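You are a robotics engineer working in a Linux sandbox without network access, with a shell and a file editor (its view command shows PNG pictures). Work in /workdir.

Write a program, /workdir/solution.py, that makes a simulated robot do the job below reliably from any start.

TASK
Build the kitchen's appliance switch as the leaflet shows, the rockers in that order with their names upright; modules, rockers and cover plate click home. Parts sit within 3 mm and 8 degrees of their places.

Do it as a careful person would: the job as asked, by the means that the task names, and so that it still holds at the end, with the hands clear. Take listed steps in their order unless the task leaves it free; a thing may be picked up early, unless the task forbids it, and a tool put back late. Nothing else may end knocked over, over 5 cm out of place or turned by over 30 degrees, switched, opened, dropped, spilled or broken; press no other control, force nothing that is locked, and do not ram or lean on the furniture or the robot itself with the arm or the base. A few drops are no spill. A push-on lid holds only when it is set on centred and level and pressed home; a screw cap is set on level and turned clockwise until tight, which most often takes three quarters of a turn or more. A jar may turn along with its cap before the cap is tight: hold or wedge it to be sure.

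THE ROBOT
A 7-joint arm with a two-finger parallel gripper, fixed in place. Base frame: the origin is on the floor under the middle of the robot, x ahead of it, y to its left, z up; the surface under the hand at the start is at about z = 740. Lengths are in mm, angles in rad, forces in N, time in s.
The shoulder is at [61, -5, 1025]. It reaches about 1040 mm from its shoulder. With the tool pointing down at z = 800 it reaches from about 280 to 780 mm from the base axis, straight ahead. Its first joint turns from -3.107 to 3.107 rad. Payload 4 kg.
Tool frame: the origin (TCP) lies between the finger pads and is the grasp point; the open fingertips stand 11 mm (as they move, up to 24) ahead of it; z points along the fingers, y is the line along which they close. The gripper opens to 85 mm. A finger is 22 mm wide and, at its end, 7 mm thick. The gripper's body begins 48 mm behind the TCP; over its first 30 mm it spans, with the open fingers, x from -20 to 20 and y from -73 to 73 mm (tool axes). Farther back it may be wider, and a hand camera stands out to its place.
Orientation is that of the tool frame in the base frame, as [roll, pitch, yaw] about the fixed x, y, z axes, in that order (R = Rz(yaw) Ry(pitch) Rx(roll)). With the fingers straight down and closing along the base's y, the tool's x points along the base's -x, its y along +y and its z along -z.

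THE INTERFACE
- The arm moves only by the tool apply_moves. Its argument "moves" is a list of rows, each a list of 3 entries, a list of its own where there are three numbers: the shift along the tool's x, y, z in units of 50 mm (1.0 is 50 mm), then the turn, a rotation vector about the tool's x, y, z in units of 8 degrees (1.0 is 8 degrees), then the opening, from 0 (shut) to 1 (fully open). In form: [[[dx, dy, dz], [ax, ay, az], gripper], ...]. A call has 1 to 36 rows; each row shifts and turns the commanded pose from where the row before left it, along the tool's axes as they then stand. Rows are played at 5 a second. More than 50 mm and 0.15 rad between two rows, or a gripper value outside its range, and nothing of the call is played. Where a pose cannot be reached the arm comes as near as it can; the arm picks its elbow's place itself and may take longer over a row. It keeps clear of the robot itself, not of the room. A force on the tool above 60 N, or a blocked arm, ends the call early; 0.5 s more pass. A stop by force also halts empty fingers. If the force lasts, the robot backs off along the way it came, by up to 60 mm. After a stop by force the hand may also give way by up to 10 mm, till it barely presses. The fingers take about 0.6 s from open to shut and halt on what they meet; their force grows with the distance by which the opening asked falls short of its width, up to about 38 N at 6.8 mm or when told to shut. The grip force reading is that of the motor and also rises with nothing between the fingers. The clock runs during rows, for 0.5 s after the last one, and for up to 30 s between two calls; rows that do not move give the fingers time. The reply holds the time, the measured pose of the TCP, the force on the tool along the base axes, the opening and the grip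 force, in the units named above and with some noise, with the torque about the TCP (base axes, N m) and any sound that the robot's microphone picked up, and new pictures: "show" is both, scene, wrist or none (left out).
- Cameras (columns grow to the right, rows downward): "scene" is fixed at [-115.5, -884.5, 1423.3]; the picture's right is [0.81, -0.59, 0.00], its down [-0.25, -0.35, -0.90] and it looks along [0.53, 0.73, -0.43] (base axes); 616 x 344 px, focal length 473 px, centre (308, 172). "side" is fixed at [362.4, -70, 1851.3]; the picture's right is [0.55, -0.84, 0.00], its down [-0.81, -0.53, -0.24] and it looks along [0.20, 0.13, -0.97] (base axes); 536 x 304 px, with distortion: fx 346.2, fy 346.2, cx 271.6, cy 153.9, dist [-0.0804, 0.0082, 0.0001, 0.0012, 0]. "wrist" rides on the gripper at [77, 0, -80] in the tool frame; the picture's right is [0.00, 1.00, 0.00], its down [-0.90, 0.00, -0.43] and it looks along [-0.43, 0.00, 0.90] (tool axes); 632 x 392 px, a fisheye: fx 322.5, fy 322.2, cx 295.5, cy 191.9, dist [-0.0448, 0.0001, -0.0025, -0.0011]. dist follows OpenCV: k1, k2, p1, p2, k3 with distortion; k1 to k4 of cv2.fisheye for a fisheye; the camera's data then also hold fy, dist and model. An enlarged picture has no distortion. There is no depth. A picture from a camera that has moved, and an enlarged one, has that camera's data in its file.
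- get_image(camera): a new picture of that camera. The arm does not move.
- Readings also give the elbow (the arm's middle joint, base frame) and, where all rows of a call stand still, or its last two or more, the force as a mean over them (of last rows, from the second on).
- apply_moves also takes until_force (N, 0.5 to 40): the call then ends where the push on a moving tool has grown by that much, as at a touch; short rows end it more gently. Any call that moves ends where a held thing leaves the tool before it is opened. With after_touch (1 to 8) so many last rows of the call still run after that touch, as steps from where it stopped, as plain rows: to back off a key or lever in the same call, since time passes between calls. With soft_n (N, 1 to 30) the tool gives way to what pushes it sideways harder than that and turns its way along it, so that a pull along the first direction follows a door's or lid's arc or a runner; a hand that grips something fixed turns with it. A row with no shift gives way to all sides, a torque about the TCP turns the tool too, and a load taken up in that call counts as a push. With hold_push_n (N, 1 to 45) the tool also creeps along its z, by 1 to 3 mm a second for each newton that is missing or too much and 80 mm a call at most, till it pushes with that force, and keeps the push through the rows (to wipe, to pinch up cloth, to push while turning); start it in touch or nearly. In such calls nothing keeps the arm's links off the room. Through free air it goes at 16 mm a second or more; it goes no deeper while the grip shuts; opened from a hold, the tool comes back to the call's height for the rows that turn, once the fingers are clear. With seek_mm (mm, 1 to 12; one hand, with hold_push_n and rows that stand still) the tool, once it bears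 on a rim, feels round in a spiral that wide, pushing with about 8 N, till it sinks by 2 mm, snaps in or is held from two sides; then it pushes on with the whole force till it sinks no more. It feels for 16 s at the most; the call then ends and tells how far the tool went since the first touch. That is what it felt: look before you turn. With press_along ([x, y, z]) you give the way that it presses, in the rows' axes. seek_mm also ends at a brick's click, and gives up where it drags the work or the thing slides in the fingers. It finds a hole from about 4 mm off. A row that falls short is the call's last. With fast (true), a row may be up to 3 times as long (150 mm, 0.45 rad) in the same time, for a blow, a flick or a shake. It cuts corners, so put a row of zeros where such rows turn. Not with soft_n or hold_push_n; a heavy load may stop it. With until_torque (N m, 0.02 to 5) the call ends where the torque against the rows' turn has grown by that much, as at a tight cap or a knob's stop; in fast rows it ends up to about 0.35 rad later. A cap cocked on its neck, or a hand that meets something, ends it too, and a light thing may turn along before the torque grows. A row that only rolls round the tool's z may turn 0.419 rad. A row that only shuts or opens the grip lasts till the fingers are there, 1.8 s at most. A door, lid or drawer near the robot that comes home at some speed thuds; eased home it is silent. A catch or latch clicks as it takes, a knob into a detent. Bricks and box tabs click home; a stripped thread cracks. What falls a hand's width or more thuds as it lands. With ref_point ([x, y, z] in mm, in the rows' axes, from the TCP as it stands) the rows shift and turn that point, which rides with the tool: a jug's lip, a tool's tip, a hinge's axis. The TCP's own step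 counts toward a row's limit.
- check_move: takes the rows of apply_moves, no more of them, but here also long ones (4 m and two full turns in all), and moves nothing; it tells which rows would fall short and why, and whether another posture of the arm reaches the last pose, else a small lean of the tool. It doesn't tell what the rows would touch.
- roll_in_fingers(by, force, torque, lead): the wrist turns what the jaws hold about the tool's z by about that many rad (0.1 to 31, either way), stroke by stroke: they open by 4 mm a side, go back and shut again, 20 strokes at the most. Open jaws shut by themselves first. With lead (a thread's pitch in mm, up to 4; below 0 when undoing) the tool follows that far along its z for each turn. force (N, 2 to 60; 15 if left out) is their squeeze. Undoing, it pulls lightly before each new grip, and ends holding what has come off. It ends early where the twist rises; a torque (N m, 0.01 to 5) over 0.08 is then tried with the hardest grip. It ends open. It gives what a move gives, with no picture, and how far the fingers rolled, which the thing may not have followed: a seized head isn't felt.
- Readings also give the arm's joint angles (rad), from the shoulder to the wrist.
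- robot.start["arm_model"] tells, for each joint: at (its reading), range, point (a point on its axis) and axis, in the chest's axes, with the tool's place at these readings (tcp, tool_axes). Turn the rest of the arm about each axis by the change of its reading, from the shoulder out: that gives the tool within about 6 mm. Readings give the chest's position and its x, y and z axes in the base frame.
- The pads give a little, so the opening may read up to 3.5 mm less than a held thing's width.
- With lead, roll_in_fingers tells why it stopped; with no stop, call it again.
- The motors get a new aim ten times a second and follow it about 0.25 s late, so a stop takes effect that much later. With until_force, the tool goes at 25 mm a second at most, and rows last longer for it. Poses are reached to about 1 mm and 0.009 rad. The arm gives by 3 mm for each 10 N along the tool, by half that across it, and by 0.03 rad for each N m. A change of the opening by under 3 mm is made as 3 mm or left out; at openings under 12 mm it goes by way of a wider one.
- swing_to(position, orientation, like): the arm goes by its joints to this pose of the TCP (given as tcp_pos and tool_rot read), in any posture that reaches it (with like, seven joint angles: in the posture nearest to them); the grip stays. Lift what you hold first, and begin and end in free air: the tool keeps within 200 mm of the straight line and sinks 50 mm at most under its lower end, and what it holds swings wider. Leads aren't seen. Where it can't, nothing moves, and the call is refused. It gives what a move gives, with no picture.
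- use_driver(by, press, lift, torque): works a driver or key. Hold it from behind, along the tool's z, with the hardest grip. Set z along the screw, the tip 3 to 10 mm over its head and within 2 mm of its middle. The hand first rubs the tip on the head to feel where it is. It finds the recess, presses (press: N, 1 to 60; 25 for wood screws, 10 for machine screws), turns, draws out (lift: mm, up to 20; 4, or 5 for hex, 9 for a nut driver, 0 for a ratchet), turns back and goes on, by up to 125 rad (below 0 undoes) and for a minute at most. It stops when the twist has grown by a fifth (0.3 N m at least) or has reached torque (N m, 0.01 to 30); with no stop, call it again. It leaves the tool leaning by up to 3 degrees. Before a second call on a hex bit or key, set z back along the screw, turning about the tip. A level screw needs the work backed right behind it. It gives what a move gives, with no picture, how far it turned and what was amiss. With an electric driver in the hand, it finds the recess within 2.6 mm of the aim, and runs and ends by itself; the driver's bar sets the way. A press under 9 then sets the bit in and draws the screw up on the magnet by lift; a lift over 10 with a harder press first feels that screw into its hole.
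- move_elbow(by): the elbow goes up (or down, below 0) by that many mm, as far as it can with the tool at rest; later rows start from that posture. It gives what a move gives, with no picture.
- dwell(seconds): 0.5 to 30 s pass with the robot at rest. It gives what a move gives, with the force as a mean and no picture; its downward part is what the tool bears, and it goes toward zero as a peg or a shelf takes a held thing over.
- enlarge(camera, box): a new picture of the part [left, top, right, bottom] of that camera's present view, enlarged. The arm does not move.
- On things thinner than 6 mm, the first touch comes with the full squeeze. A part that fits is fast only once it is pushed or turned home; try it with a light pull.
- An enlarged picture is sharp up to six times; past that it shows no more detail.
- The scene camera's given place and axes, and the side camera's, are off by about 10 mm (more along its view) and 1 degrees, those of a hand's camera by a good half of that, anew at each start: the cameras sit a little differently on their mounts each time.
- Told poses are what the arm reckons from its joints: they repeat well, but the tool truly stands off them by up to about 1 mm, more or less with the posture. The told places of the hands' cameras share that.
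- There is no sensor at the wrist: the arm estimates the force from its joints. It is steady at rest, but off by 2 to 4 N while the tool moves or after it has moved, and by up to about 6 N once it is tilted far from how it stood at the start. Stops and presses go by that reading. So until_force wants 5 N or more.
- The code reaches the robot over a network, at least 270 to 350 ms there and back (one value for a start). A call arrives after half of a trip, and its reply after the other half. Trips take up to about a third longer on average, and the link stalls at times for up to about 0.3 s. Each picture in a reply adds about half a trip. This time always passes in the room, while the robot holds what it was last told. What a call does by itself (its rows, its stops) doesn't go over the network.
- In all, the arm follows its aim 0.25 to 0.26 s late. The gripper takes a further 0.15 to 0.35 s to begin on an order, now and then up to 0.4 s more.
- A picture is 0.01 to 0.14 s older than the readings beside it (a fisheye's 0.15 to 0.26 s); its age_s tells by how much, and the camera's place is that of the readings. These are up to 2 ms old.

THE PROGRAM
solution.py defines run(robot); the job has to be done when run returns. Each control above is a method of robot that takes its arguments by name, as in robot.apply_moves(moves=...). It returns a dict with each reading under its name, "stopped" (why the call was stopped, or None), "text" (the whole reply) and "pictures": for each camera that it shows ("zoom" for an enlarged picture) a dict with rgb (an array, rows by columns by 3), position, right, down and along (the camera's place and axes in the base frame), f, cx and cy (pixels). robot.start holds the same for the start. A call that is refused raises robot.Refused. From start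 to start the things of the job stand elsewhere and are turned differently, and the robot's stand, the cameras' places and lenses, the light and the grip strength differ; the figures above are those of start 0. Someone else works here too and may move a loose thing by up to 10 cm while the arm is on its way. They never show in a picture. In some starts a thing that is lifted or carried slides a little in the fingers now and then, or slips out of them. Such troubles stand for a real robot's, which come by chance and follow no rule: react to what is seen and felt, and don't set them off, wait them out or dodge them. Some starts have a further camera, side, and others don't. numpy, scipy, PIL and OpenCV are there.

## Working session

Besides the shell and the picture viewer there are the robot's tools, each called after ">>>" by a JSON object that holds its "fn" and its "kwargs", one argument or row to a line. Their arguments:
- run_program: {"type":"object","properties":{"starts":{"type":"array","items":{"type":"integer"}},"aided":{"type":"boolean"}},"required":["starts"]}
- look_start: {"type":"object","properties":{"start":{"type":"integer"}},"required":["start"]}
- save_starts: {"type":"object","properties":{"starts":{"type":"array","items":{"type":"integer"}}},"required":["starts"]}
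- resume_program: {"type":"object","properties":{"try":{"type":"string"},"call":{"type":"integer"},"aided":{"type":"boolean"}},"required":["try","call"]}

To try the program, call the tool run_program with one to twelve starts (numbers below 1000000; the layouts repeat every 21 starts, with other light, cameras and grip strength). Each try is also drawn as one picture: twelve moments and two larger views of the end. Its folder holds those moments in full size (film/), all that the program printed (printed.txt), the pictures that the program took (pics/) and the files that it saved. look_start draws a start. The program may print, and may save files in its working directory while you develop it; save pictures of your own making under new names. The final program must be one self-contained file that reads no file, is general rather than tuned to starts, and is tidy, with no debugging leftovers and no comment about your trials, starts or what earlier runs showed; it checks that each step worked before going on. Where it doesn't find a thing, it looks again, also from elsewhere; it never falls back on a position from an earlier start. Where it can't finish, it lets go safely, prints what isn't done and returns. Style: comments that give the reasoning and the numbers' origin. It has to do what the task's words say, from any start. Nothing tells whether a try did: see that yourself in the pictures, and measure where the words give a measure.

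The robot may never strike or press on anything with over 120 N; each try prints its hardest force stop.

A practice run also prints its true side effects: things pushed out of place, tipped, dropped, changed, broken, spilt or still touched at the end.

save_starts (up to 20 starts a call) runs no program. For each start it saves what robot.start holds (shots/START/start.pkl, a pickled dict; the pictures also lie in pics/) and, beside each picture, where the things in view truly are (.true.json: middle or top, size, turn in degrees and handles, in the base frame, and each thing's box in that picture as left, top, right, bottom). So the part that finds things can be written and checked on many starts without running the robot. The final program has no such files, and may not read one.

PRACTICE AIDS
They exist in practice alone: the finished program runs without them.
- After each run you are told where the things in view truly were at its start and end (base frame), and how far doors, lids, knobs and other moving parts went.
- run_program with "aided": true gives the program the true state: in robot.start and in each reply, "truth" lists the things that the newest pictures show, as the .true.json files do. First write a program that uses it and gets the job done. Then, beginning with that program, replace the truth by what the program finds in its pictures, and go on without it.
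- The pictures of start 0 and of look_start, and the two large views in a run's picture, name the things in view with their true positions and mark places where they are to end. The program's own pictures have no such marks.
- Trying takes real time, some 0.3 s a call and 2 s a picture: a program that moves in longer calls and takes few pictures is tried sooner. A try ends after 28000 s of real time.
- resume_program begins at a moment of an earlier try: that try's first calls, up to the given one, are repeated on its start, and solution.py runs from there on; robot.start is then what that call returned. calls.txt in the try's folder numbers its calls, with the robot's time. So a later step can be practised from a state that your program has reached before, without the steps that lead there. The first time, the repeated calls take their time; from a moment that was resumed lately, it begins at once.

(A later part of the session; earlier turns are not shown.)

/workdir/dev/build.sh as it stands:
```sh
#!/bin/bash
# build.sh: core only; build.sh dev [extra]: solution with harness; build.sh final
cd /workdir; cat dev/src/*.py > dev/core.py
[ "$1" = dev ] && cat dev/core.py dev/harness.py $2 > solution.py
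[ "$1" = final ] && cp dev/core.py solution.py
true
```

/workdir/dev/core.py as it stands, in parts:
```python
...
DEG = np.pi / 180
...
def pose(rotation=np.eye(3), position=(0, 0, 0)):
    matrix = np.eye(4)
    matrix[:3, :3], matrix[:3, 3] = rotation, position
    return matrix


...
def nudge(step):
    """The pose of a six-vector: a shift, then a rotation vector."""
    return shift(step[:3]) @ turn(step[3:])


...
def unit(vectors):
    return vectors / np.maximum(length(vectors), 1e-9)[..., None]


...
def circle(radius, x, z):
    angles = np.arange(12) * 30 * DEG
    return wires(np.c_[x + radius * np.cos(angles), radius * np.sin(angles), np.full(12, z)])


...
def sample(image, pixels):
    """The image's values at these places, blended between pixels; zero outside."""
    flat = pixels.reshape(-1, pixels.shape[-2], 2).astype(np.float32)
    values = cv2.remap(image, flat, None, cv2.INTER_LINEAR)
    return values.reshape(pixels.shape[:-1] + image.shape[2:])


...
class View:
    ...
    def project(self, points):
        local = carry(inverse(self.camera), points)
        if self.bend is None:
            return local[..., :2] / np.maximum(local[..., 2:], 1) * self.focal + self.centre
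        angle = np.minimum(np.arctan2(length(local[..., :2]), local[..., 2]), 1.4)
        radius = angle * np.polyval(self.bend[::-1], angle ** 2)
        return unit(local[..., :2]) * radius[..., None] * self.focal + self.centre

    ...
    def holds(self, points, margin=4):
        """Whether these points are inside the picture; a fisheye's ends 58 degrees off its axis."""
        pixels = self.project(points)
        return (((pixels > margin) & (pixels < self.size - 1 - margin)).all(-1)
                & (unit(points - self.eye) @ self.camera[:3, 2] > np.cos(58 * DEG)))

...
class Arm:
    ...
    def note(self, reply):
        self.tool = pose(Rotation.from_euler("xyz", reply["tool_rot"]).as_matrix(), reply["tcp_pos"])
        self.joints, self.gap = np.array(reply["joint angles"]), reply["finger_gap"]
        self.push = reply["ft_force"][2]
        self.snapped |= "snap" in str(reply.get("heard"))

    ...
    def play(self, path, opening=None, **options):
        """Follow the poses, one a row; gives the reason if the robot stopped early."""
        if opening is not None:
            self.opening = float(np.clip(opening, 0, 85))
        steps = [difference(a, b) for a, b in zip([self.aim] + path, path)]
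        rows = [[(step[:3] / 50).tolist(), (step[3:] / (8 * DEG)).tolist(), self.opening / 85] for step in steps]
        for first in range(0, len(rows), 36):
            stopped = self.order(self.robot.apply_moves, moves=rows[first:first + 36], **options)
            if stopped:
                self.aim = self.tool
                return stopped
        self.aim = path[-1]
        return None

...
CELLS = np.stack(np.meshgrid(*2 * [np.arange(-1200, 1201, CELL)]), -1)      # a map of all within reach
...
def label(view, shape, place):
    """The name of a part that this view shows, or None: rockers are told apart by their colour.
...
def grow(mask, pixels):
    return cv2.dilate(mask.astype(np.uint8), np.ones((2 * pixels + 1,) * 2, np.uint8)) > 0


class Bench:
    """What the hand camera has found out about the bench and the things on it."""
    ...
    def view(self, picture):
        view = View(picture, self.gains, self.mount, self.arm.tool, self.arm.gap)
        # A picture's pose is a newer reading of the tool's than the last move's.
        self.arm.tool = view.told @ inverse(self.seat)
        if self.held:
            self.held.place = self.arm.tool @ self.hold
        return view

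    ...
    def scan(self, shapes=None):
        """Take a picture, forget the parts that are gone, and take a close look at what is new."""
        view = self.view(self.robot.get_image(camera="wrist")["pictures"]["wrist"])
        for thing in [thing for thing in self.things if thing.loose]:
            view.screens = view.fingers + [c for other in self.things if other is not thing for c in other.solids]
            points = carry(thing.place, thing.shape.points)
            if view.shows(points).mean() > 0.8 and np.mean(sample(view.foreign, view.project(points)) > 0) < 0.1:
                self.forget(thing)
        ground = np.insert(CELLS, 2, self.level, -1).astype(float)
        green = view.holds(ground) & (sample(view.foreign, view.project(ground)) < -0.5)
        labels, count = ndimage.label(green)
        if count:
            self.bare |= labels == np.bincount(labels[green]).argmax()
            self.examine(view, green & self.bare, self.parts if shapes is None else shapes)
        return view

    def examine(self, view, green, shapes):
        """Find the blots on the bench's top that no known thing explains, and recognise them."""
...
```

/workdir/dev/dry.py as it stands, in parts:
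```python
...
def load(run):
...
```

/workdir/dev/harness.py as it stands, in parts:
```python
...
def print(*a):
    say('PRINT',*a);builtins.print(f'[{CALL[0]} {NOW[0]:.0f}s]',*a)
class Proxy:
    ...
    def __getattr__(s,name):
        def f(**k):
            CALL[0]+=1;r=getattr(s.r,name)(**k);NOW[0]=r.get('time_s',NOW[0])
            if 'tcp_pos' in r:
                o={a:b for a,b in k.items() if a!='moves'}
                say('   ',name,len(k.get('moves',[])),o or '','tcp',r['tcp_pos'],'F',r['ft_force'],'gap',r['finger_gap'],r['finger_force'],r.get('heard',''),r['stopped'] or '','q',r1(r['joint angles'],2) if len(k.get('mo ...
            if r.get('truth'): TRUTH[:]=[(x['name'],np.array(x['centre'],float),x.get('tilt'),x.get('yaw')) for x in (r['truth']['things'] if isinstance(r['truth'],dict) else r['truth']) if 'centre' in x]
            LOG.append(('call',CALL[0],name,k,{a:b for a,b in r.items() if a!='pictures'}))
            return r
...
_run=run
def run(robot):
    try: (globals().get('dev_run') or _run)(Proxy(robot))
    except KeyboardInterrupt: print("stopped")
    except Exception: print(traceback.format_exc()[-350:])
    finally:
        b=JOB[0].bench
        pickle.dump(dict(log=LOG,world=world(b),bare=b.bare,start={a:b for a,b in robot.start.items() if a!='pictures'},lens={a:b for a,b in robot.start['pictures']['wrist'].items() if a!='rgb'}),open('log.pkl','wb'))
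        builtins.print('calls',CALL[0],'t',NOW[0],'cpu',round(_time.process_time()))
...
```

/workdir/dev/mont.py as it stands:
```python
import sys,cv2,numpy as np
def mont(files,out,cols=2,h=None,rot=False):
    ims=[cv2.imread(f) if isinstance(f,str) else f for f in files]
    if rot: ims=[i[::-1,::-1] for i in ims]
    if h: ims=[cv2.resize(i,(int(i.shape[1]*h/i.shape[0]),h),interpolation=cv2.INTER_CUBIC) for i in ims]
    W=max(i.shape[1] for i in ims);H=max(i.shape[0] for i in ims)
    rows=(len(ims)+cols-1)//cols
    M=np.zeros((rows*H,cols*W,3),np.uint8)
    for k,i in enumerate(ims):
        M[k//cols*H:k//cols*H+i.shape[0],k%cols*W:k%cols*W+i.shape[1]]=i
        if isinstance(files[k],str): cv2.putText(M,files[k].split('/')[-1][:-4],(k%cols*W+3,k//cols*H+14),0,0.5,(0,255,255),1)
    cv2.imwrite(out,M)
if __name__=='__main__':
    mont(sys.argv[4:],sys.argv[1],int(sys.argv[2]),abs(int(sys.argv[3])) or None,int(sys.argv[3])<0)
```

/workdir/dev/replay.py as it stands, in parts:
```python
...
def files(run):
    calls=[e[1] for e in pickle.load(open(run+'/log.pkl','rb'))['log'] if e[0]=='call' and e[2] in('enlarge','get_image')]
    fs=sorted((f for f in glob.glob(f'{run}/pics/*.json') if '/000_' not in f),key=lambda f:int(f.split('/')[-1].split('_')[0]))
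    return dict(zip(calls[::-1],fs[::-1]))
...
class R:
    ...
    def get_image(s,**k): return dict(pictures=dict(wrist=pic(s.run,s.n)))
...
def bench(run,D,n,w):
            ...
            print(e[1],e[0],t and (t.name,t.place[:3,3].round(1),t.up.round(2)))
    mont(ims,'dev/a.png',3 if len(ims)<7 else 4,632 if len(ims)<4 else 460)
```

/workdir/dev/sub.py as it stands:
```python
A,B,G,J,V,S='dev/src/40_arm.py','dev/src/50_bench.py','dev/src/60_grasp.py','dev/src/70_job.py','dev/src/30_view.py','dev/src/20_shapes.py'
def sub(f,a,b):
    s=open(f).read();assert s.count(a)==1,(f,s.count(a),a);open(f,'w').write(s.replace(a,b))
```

```bash
cd /workdir && python - <<'E'
import sys;sys.path.insert(0,'dev')
from sub import *
sub('dev/harness.py',"""def run(robot):
    try:""","""def run(robot):
    if 'wrist' not in robot.start['pictures']: robot.start['pictures']=robot.get_image(camera='wrist')['pictures']
    try:""")
E
dev/build.sh dev
```

```text
(no output)
```

>>> {"fn": "resume_program", "kwargs": {
  "try": "043_start1010",
  "call": 71
}}

```text
start 1010: the program ran to its end; ended at 1113 s after 507 calls; force stops 0; side effects: none; picture: runs/046_start1010/film.png
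truly, at the start (base frame, mm): grid frame middle [95.0, -584.0, 744.0], turned 40.0 degrees; switch module middle [558.0, -602.0, 752.0], turned 28.0 degrees; switch module middle [417.0, -641.0, 752.0], turned 24.0 degrees; switch module middle [355.0, -576.0, 752.0], turned 40.0 degrees; switch module middle [535.0, -695.0, 752.0], turned 126.0 degrees; switch module middle [373.0, -510.0, 752.0], turned 21.0 degrees; red hob rocker middle [634.0, -137.0, 746.0], turned 173.0 degrees; orange oven rocker middle [457.0, -355.0, 746.0], turned -37.0 degrees; blue fridge rocker middle [613.0, -277.0, 746.0], turned 112.0 degrees; green washer rocker middle [696.0, -31.0, 746.0], turned 132.0 degrees; yellow hood rocker middle [646.0, -333.0, 746.0], turned 152.0 degrees; steel cover plate middle [754.0, -450.0, 750.0], turned 129.0 degrees; appliance switch leaflet middle [309.0, -294.0, 873.0], turned 48.0 degrees
truly, at the end (base frame, mm): grid frame middle [545.0, -446.0, 796.0], turned 45.0 degrees; switch module middle [580.0, -410.0, 794.0], turned 45.0 degrees; switch module middle [545.0, -446.0, 794.0], turned 45.0 degrees; switch module middle [527.0, -463.0, 794.0], turned 45.0 degrees; switch module middle [563.0, -428.0, 794.0], turned -135.0 degrees; switch module middle [510.0, -481.0, 794.0], turned 45.0 degrees; red hob rocker middle [510.0, -481.0, 815.0], turned 45.0 degrees; orange oven rocker middle [527.0, -463.0, 815.0], turned 45.0 degrees; blue fridge rocker middle [545.0, -446.0, 815.0], turned 45.0 degrees; green washer rocker middle [563.0, -428.0, 815.0], turned 45.0 degrees; yellow hood rocker middle [580.0, -410.0, 815.0], turned 45.0 degrees; steel cover plate middle [544.0, -445.0, 802.0], turned 45.0 degrees; appliance switch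 leaflet middle [309.0, -294.0, 873.0], turned 48.0 degrees
[506 1112s] The switch is built.
calls 506 t 1112.3 cpu 80
```

```bash
cd /workdir && dev/build.sh dev dev/x_edge.py && python -c "import ast;ast.parse(open('solution.py').read())"
```

```text
(no output)
```

>>> {"fn": "run_program", "kwargs": {
  "starts": [260,261,262,263,264,265]
}}

```text
start 260: the program ran to its end; ended at 1172 s after 639 calls; force stops 0; side effects: none; picture: runs/047_start260/film.png
truly, at the start (base frame, mm): grid frame middle [499.0, -534.0, 744.0], turned 161.0 degrees; switch module middle [503.0, -211.0, 752.0], turned -43.0 degrees; switch module middle [709.0, -293.0, 752.0], turned 161.0 degrees; switch module middle [639.0, -320.0, 752.0], turned 81.0 degrees; switch module middle [637.0, -391.0, 752.0], turned -84.0 degrees; switch module middle [541.0, -318.0, 752.0], turned 97.0 degrees; red hob rocker middle [472.0, 107.0, 746.0], turned 172.0 degrees; orange oven rocker middle [638.0, 26.0, 746.0], turned -169.0 degrees; blue fridge rocker middle [502.0, -23.0, 746.0], turned -56.0 degrees; green washer rocker middle [702.0, 219.0, 746.0], turned 61.0 degrees; yellow hood rocker middle [709.0, -46.0, 746.0], turned 141.0 degrees; steel cover plate middle [776.0, 92.0, 750.0], turned -47.0 degrees; appliance switch leaflet middle [316.0, -130.0, 873.0], turned 90.0 degrees
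truly, at the end (base frame, mm): grid frame middle [600.0, -130.0, 796.0], turned -90.0 degrees; switch module middle [600.0, -80.0, 794.0], turned 90.0 degrees; switch module middle [600.0, -155.0, 794.0], turned 90.0 degrees; switch module middle [600.0, -180.0, 794.0], turned 90.0 degrees; switch module middle [600.0, -105.0, 794.0], turned -90.0 degrees; switch module middle [600.0, -130.0, 794.0], turned 90.0 degrees; red hob rocker middle [600.0, -180.0, 815.0], turned 90.0 degrees; orange oven rocker middle [600.0, -155.0, 815.0], turned 90.0 degrees; blue fridge rocker middle [600.0, -130.0, 815.0], turned 90.0 degrees; green washer rocker middle [600.0, -105.0, 815.0], turned 90.0 degrees; yellow hood rocker middle [600.0, -80.0, 815.0], turned 90.0 degrees; steel cover plate middle [600.0, -130.0, 802.0], turned -90.0 degrees; appliance switch leaflet middle [316.0, -130.0, 873.0], turned 90.0 degrees
edge frame [560 430] 38
edge module [ 210 -530] 13
edge red rocker [ 210 -460] 15
edge orange rocker [390 450] 18
edge cover [230 430] 32
[639 1171s] The switch is built.
calls 639 t 1171.0 cpu 136

start 261: the program ran to its end; ended at 1269 s after 678 calls; force stops 0; side effects: none; picture: runs/047_start261/film.png
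truly, at the start (base frame, mm): grid frame middle [431.0, 471.0, 744.0], turned 36.0 degrees; switch module middle [706.0, 594.0, 752.0], turned 108.0 degrees; switch module middle [599.0, 402.0, 752.0], turned 75.0 degrees; switch module middle [658.0, 292.0, 752.0], turned -25.0 degrees; switch module middle [331.0, 212.0, 752.0], turned -76.0 degrees; switch module middle [606.0, 503.0, 752.0], turned -101.0 degrees; red hob rocker middle [706.0, -10.0, 746.0], turned 155.0 degrees; orange oven rocker middle [558.0, -92.0, 746.0], turned 140.0 degrees; blue fridge rocker middle [690.0, -207.0, 746.0], turned -106.0 degrees; green washer rocker middle [467.0, 63.0, 746.0], turned -29.0 degrees; yellow hood rocker middle [732.0, 142.0, 746.0], turned -149.0 degrees; steel cover plate middle [628.0, -233.0, 750.0], turned 90.0 degrees
truly, at the end (base frame, mm): grid frame middle [600.0, 130.0, 796.0], turned -90.0 degrees; switch module middle [600.0, 80.0, 794.0], turned 90.0 degrees; switch module middle [600.0, 155.0, 794.0], turned 90.0 degrees; switch module middle [600.0, 180.0, 794.0], turned 90.0 degrees; switch module middle [600.0, 130.0, 794.0], turned -90.0 degrees; switch module middle [600.0, 105.0, 794.0], turned -90.0 degrees; red hob rocker middle [600.0, 180.0, 815.0], turned -89.0 degrees; orange oven rocker middle [600.0, 155.0, 815.0], turned -90.0 degrees; blue fridge rocker middle [600.0, 130.0, 815.0], turned -90.0 degrees; green washer rocker middle [600.0, 105.0, 815.0], turned -90.0 degrees; yellow hood rocker middle [600.0, 80.0, 815.0], turned -90.0 degrees; steel cover plate middle [600.0, 130.0, 802.0], turned 90.0 degrees; appliance switch leaflet middle [880.0, 111.0, 873.0], turned -92.0 degrees
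[63 137s] setup failed the frame slipped out
[77 165s] Trying again: the arm did not get there (stopped in row 13: the held thing left the tool; the commanded pose is now the measured one).
edge module [ 230 -350] 17
[356 676s] Trying again: the arm did not get there (stopped in row 7: the held thing left the tool; the commanded pose is now the measured one).
edge red rocker [ 230 -340] 15
edge orange rocker [ 240 -450] 16
[577 1086s] Trying again: the arm did not get there (stopped in row 7: the held thing left the tool; the commanded pose is now the measured one).
[639 1189s] setup failed the arm did not get there (stopped in row 9: the held thing left the tool; the commanded pose is now the measured one)
[678 1268s] The switch is built.
calls 678 t 1268.5 cpu 140

start 262: the program ran to its end; ended at 1070 s after 603 calls; force stops 0; side effects: none; picture: runs/047_start262/film.png
truly, at the start (base frame, mm): grid frame middle [488.0, 97.0, 744.0], turned 26.0 degrees; switch module middle [681.0, 150.0, 752.0], turned 12.0 degrees; switch module middle [753.0, 189.0, 752.0], turned -72.0 degrees; switch module middle [682.0, 271.0, 752.0], turned 114.0 degrees; switch module middle [812.0, 323.0, 752.0], turned 48.0 degrees; switch module middle [770.0, 92.0, 752.0], turned -66.0 degrees; red hob rocker middle [616.0, -189.0, 746.0], turned -137.0 degrees; orange oven rocker middle [724.0, -205.0, 746.0], turned -105.0 degrees; blue fridge rocker middle [739.0, -131.0, 746.0], turned 153.0 degrees; green washer rocker middle [488.0, -65.0, 746.0], turned -56.0 degrees; yellow hood rocker middle [370.0, -168.0, 746.0], turned 141.0 degrees; steel cover plate middle [786.0, -382.0, 750.0], turned -171.0 degrees
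truly, at the end (base frame, mm): grid frame middle [650.0, -20.0, 796.0], turned 90.0 degrees; switch module middle [650.0, 5.0, 794.0], turned -90.0 degrees; switch module middle [650.0, -20.0, 794.0], turned -90.0 degrees; switch module middle [650.0, -45.0, 794.0], turned 90.0 degrees; switch module middle [650.0, -70.0, 794.0], turned 90.0 degrees; switch module middle [650.0, 30.0, 794.0], turned 90.0 degrees; red hob rocker middle [650.0, 30.0, 815.0], turned -90.0 degrees; orange oven rocker middle [650.0, 5.0, 815.0], turned -91.0 degrees; blue fridge rocker middle [650.0, -20.0, 815.0], turned -90.0 degrees; green washer rocker middle [650.0, -45.0, 815.0], turned -90.0 degrees; yellow hood rocker middle [650.0, -70.0, 815.0], turned -91.0 degrees; steel cover plate middle [650.0, -20.0, 802.0], turned -90.0 degrees; appliance switch leaflet middle [935.0, 1.0, 873.0], turned -87.0 degrees
[61 131s] setup failed the fingers did not close on the frame
[66 135s] Trying again: the frame is no longer where it was.
edge module [ 280 -300] 20
edge red rocker [280 520] 14
edge orange rocker [ 280 -400] 18
edge cover [300 490] 32
[603 1070s] The switch is built.
calls 603 t 1069.8 cpu 111

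start 263: the program ran to its end; ended at 707 s after 240 calls; force stops 0; side effects: gs frame on the floor; picture: runs/047_start263/film.png
truly, at the start (base frame, mm): grid frame middle [484.0, 512.0, 744.0], turned -104.0 degrees; switch module middle [524.0, 349.0, 752.0], turned -48.0 degrees; switch module middle [472.0, 115.0, 752.0], turned 79.0 degrees; switch module middle [539.0, 188.0, 752.0], turned 1.0 degrees; switch module middle [700.0, 453.0, 752.0], turned 128.0 degrees; switch module middle [751.0, 560.0, 752.0], turned 159.0 degrees; red hob rocker middle [701.0, -89.0, 746.0], turned 88.0 degrees; orange oven rocker middle [415.0, -30.0, 746.0], turned 118.0 degrees; blue fridge rocker middle [790.0, -257.0, 746.0], turned -155.0 degrees; green washer rocker middle [534.0, 71.0, 746.0], turned -20.0 degrees; yellow hood rocker middle [639.0, -83.0, 746.0], turned 171.0 degrees; steel cover plate middle [585.0, -266.0, 750.0], turned 9.0 degrees
truly, at the end (base frame, mm): grid frame middle [-184.0, -737.0, 4.0], turned 140.0 degrees; switch module middle [524.0, 349.0, 752.0], turned -48.0 degrees; switch module middle [472.0, 115.0, 752.0], turned 79.0 degrees; switch module middle [539.0, 188.0, 752.0], turned 1.0 degrees; switch module middle [700.0, 453.0, 752.0], turned 128.0 degrees; switch module middle [751.0, 560.0, 752.0], turned 159.0 degrees; red hob rocker middle [701.0, -89.0, 746.0], turned 88.0 degrees; orange oven rocker middle [415.0, -30.0, 746.0], turned 118.0 degrees; blue fridge rocker middle [790.0, -257.0, 746.0], turned -155.0 degrees; green washer rocker middle [534.0, 71.0, 746.0], turned -20.0 degrees; yellow hood rocker middle [639.0, -83.0, 746.0], turned 171.0 degrees; steel cover plate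 middle [585.0, -266.0, 750.0], turned 9.0 degrees
[66 144s] setup failed the arm did not get there (stopped in row 33: the held thing left the tool; the commanded pose is now the measured one)
[97 211s] Trying again: no frame can be found.
[141 350s] Trying again: no frame can be found.
[193 536s] Trying again: no frame can be found.
[240 707s] Trying again: no frame can be found.
[240 707s] stopped
calls 240 t 706.6 cpu 278

start 264: the program ran to its end; ended at 1286 s after 639 calls; force stops 0; side effects: none; picture: runs/047_start264/film.png
truly, at the start (base frame, mm): grid frame middle [512.0, 320.0, 744.0], turned -49.0 degrees; switch module middle [633.0, 546.0, 752.0], turned -43.0 degrees; switch module middle [807.0, 568.0, 752.0], turned -110.0 degrees; switch module middle [478.0, 536.0, 752.0], turned 126.0 degrees; switch module middle [769.0, 134.0, 752.0], turned -65.0 degrees; switch module middle [724.0, 321.0, 752.0], turned -3.0 degrees; red hob rocker middle [540.0, 84.0, 746.0], turned -41.0 degrees; orange oven rocker middle [664.0, 311.0, 746.0], turned 65.0 degrees; blue fridge rocker middle [786.0, 1.0, 746.0], turned -59.0 degrees; green washer rocker middle [610.0, -141.0, 746.0], turned -176.0 degrees; yellow hood rocker middle [650.0, -84.0, 746.0], turned 92.0 degrees; steel cover plate middle [801.0, -166.0, 750.0], turned 150.0 degrees
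truly, at the end (base frame, mm): grid frame middle [650.0, 130.0, 796.0], turned -90.0 degrees; switch module middle [650.0, 130.0, 794.0], turned -90.0 degrees; switch module middle [650.0, 80.0, 794.0], turned -90.0 degrees; switch module middle [650.0, 105.0, 794.0], turned 90.0 degrees; switch module middle [650.0, 180.0, 794.0], turned -90.0 degrees; switch module middle [650.0, 155.0, 794.0], turned -90.0 degrees; red hob rocker middle [650.0, 180.0, 815.0], turned -90.0 degrees; orange oven rocker middle [650.0, 155.0, 815.0], turned -90.0 degrees; blue fridge rocker middle [650.0, 130.0, 815.0], turned -90.0 degrees; green washer rocker middle [650.0, 105.0, 815.0], turned -90.0 degrees; yellow hood rocker middle [650.0, 80.0, 815.0], turned -90.0 degrees; steel cover plate middle [650.0, 130.0, 802.0], turned 90.0 degrees; appliance switch leaflet middle [942.0, 145.0, 873.0], turned -90.0 degrees
edge frame [290 280] 29
edge module [280 460] 20
edge red rocker [270 380] 12
[428 829s] setup failed no edge spot
edge cover [ 300 -340] 33
[639 1286s] The switch is built.
calls 639 t 1285.7 cpu 200

start 265: the program ran to its end; ended at 1308 s after 692 calls; force stops 0; side effects: none; picture: runs/047_start265/film.png
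truly, at the start (base frame, mm): grid frame middle [651.0, -349.0, 744.0], turned 35.0 degrees; switch module middle [518.0, 86.0, 752.0], turned 95.0 degrees; switch module middle [577.0, -58.0, 752.0], turned 8.0 degrees; switch module middle [429.0, -212.0, 752.0], turned -22.0 degrees; switch module middle [834.0, -2.0, 752.0], turned -11.0 degrees; switch module middle [505.0, -81.0, 752.0], turned 35.0 degrees; red hob rocker middle [539.0, 385.0, 746.0], turned -116.0 degrees; orange oven rocker middle [569.0, 229.0, 746.0], turned 10.0 degrees; blue fridge rocker middle [668.0, 338.0, 746.0], turned -30.0 degrees; green washer rocker middle [556.0, 461.0, 746.0], turned 25.0 degrees; yellow hood rocker middle [726.0, 404.0, 746.0], turned 153.0 degrees; steel cover plate middle [823.0, 228.0, 750.0], turned 89.0 degrees; appliance switch leaflet middle [359.0, 116.0, 873.0], turned 89.0 degrees
truly, at the end (base frame, mm): grid frame middle [650.0, 120.0, 796.0], turned -90.0 degrees; switch module middle [650.0, 170.0, 794.0], turned -90.0 degrees; switch module middle [650.0, 70.0, 794.0], turned 90.0 degrees; switch module middle [650.0, 145.0, 794.0], turned -90.0 degrees; switch module middle [650.0, 95.0, 794.0], turned -90.0 degrees; switch module middle [650.0, 120.0, 794.0], turned 90.0 degrees; red hob rocker middle [650.0, 70.0, 815.0], turned 90.0 degrees; orange oven rocker middle [650.0, 95.0, 815.0], turned 90.0 degrees; blue fridge rocker middle [650.0, 120.0, 815.0], turned 90.0 degrees; green washer rocker middle [650.0, 145.0, 815.0], turned 89.0 degrees; yellow hood rocker middle [650.0, 170.0, 815.0], turned 90.0 degrees; steel cover plate middle [650.0, 120.0, 802.0], turned 90.0 degrees; appliance switch leaflet middle [359.0, 116.0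, 873.0], turned 89.0 degrees
edge frame [280 450] 36
edge module [ 260 -340] 17
[371 703s] Trying again: no module can be reached.
edge red rocker [260 410] 14
edge orange rocker [260 510] 15
edge cover [ 270 -450] 26
[692 1307s] The switch is built.
calls 692 t 1307.2 cpu 184
```

```bash
cd /workdir && cat > dev/t_bare.py <<'E'
import sys;sys.path.insert(0,'dev')
from replay import *
ims=[]
for run in sorted(sum((glob.glob(f'runs/{p}_*') for p in sys.argv[1:]),[])):
    try: D=pickle.load(open(run+'/log.pkl','rb'))
    except Exception: continue
    bare=D['bare'];im=np.dstack([bare*60,bare*140,bare*60]).astype(np.uint8);im=cv2.resize(im,None,fx=2,fy=2,interpolation=0)
    lab,n=ndimage.label(bare);main=lab==np.bincount(lab[bare]).argmax()
    planes=ConvexHull(CELLS[ndimage.binary_opening(main,iterations=3)]).equations
    prev=None;least=1e9
    for e in D['log']:
        if e[0]!='call' or 'tcp_pos' not in e[4]: continue
        r=e[4];T=pose(Rotation.from_euler('xyz',r['tool_rot']).as_matrix(),r['tcp_pos'])
        if prev is not None and e[2]=='apply_moves' and prev[1]>8 and all(m[2]==0 for m in e[3]['moves']) and prev[2]>20:
            P=prev[0];pts=[P[:2,3]]
            for m in e[3]['moves']:
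                P=P@nudge(np.r_[np.array(m[0])*50,np.array(m[1])*8*DEG]);pts.append(P[:2,3])
            pts=np.array(pts);d=-(pts@planes[:,:2].T+planes[:,2]).max(1)
            least=min(least,d.min())
            cv2.polylines(im,[((pts+1200)/5).astype(np.int32)],False,(0,200,255),1)
        prev=(T,r['finger_gap'],r['finger_force'])
    cv2.circle(im,(240,240),4,(255,255,255),-1);im=im[::-1][40:440,130:].copy()
    cv2.putText(im,run[5:],(3,16),0,.5,(255,255,255),1);ims.append(im)
    print(run[5:],'least',round(least),'stray',int((bare&~grow(main,2)).sum()),end='; ')
mont(ims[:24],'dev/a.png',6,300)
E
OMP_NUM_THREADS=1 python dev/t_bare.py 047 042 041 034
```

```text
034_start244 least 140 stray 0; 034_start245 least 158 stray 0; 034_start246 least 178 stray 0; 034_start247 least 156 stray 0; 034_start248 least 193 stray 1866; 034_start249 least 251 stray 0; 034_start250 least 167 stray 2079; 034_start251 least 129 stray 0; 034_start252 least 115 stray 0; 034_start253 least 96 stray 0; 034_start254 least 189 stray 0; 034_start255 least 151 stray 0; 041_start106 least 97 stray 0; 041_start116 least 114 stray 0; 041_start168 least 125 stray 0; 041_start171 least 152 stray 0; 041_start190 least 105 stray 0; 041_start195 least 123 stray 0; 041_start253 least 97 stray 0; 041_start257 least 180 stray 0; 041_start309 least 141 stray 0; 041_start331 least 188 stray 0; 041_start339 least 152 stray 0; 041_start376 least 167 stray 0; 042_start126 least 134 stray 0; 042_start127 least 99 stray 0; 042_start130 least 212 stray 0; 042_start189 least 124 stray 0; 042_start313 least 159 stray 0; 042_start376 least 168 stray 0; 047_start260 least 15 stray 0; 047_start261 least -54 stray 0; 047_start262 least -12 stray 0; 047_start263 least 31 stray 0; 047_start264 least 14 stray 0; 047_start265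 least 22 stray 0; 
```

View /workdir/dev/a.png

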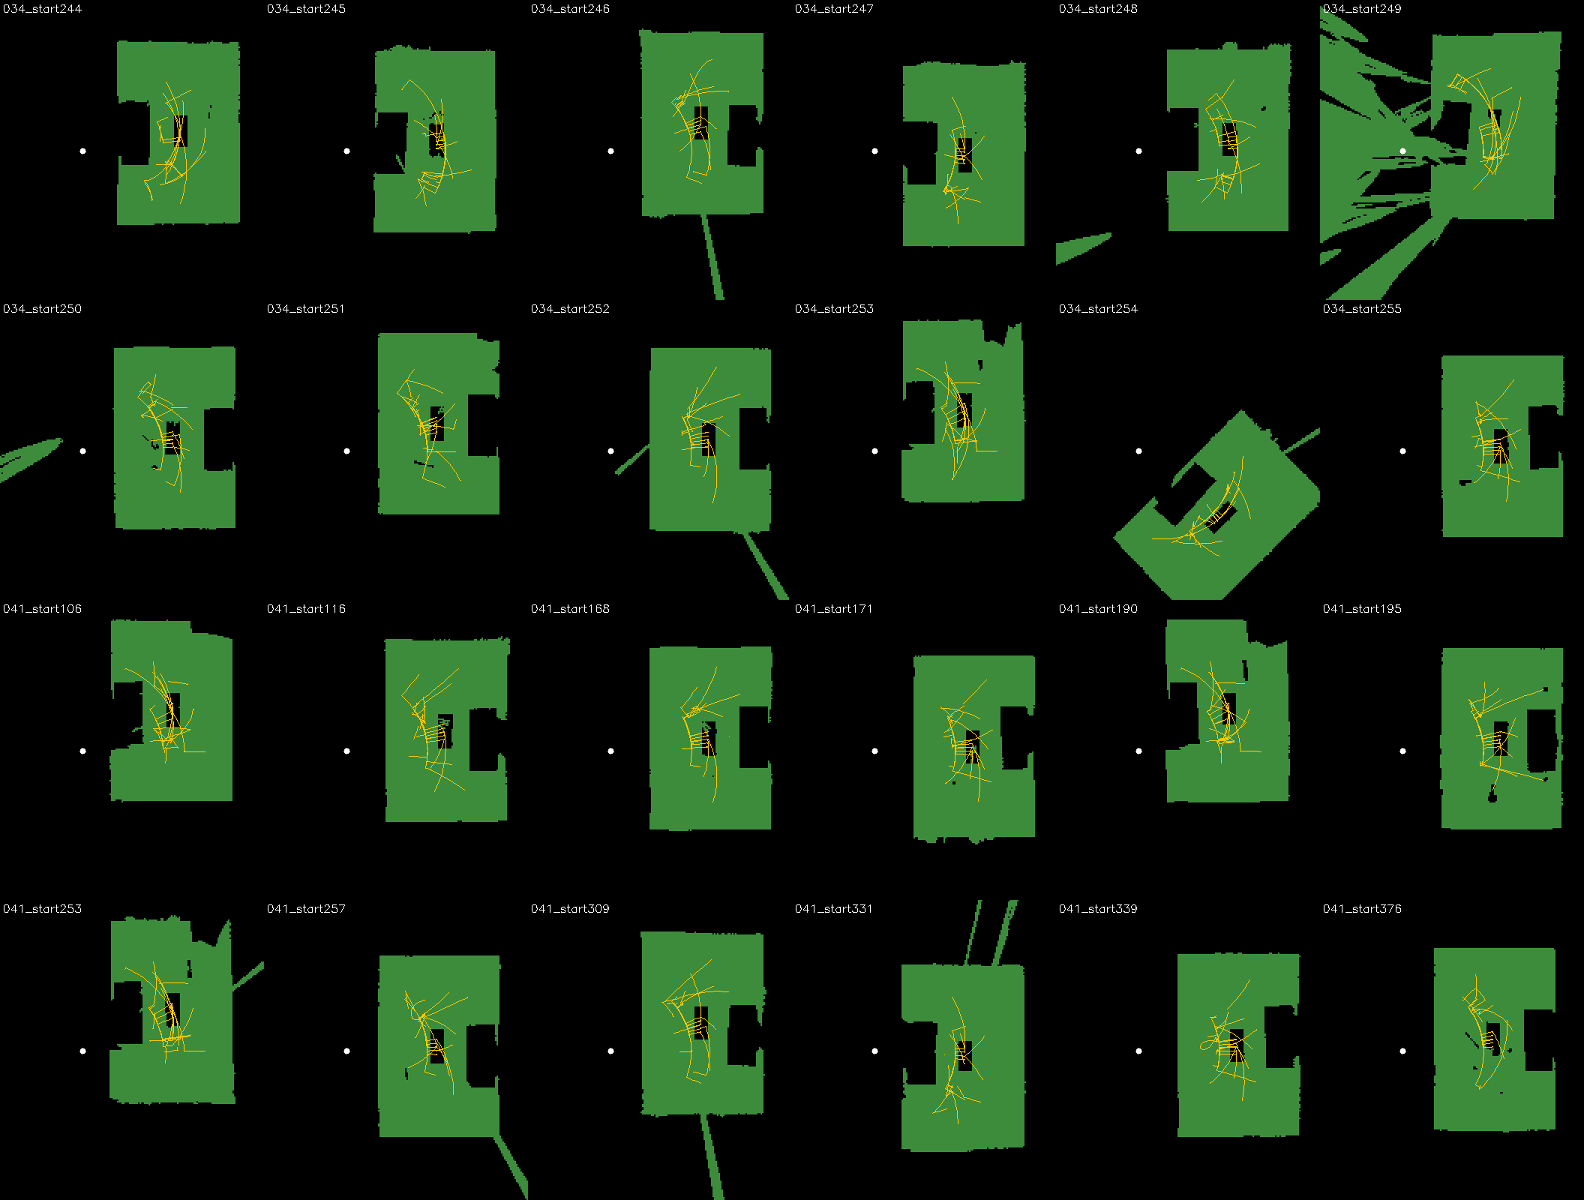

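```bash
cd /workdir && python - <<'E'
import sys;sys.path.insert(0,'dev')
from sub import *
sub(B,'''        green = view.holds(ground) & (sample(view.foreign, view.project(ground)) < -0.5)
        labels, count = ndimage.label(green)
        if count:
            self.bare |= labels == np.bincount(labels[green]).argmax()
            self.examine(view, green & self.bare, self.parts if shapes is None else shapes)
        return view
''','''        # Flatter than 25 degrees, a ray that meets something green may well have passed over the top.
        steep = unit(view.eye - ground)[..., 2] > np.sin(25 * DEG)
        green = steep & view.holds(ground) & (sample(view.foreign, view.project(ground)) < -0.5)
        # The room has other green things; the top is the largest at first, and later what adjoins that.
        labels, count = ndimage.label(green)
        if count and not self.things:
            self.bare = labels == np.bincount(labels[green]).argmax()
        green = np.isin(labels, labels[green & self.bare])
        if green.any():
            self.bare |= green
            self.examine(view, green, self.parts if shapes is None else shapes)
        return view
''')
E
dev/build.sh; cat > dev/t_bare2.py <<'E'
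import sys;sys.path.insert(0,'dev')
from replay import *
ims=[];Bench.examine=lambda *a:None
for run in sorted(sum((glob.glob(f'runs/{p}_*') for p in sys.argv[1:]),[])):
    D=pickle.load(open(run+'/log.pkl','rb'));bare=np.zeros_like(D['bare'])
    gets=[e[1] for e in D['log'] if e[0]=='call' and e[2]=='get_image']
    for e in D['log']:
        if e[0]!='scan': continue
        n=max(g for g in gets if g<=e[1]);b=bench(run,D,n,dict(e[2],built=[]));b.bare=bare;b.things=b.things[:1];b.held=None;b.scan();bare=b.bare
    im=np.dstack([bare*60,bare*140,bare*60]).astype(np.uint8);im[D['bare']&~bare]=(40,40,110);im[bare&~D['bare']]=(255,120,0);im=cv2.resize(im,None,fx=2,fy=2,interpolation=0)
    cv2.circle(im,(240,240),4,(255,255,255),-1);im=im[::-1][40:440,130:].copy()
    cv2.putText(im,run[5:],(3,16),0,.5,(255,255,255),1);ims.append(im)
mont(ims[:30],'dev/a.png',6,260)
E
OMP_NUM_THREADS=1 timeout 570 python dev/t_bare2.py 047 041 034
```

```text
(no output)
```

View /workdir/dev/a.png

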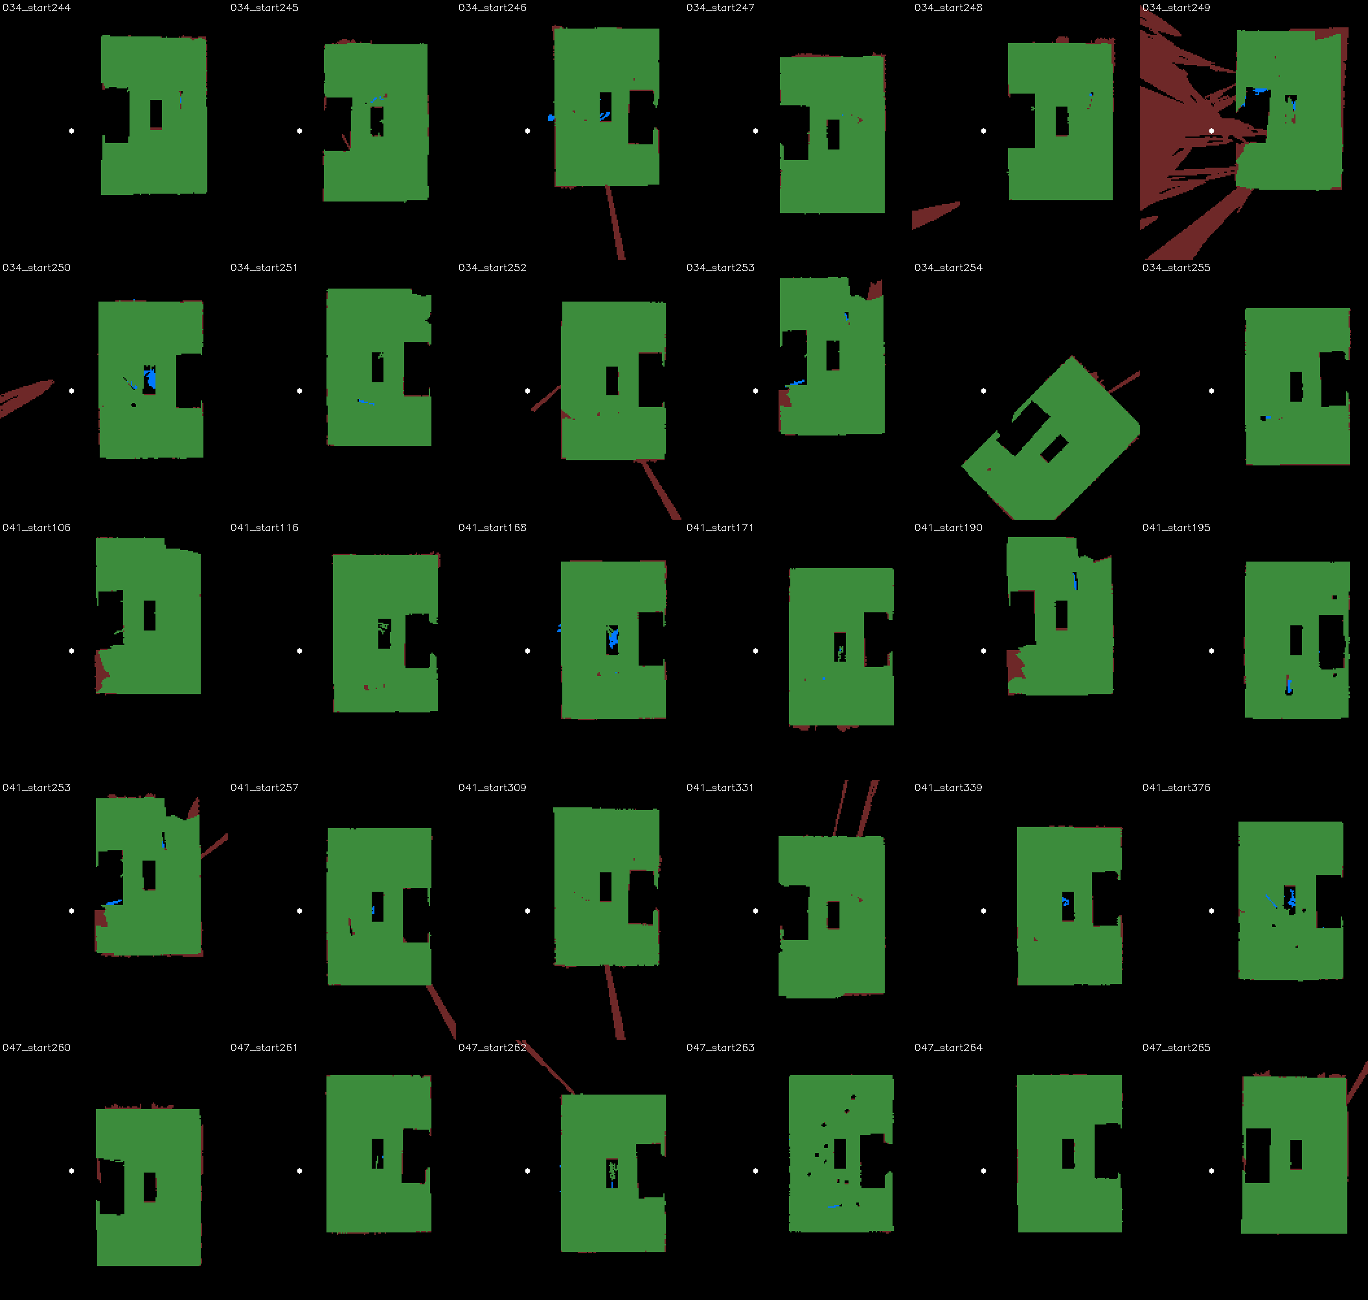

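```bash
cd /workdir && dev/build.sh final && awk 'length>120' solution.py; python -c "import solution" && md5sum solution.py && cp -r dev/src dev/src_048; cat dev/res.py
```

```text
13edae447d61eb6db37f51f55d36626b  solution.py
"""res.py RUNPREFIX : per-start summary from dev.txt"""
import sys,glob,re,collections
for pre in sys.argv[1:]:
  for f in sorted(glob.glob(f'runs/{pre}_*/dev.txt')):
    L=open(f).read();P=re.findall(r'PRINT (.*)',L)
    F=[float(x) for x in re.findall(r'F \[[^,]*, [^,]*, ([-\d.]+)\]',L)]
    print(f.split('/')[1],P[-1][:40],'maxF',max(F),'put_down',L.count('> put_down'),'press',L.count('> press'),dict(collections.Counter(re.sub(r'.*left the tool.*','slip',p[14:60] if 'left' not in p else p) for p in P[:-1])))
```

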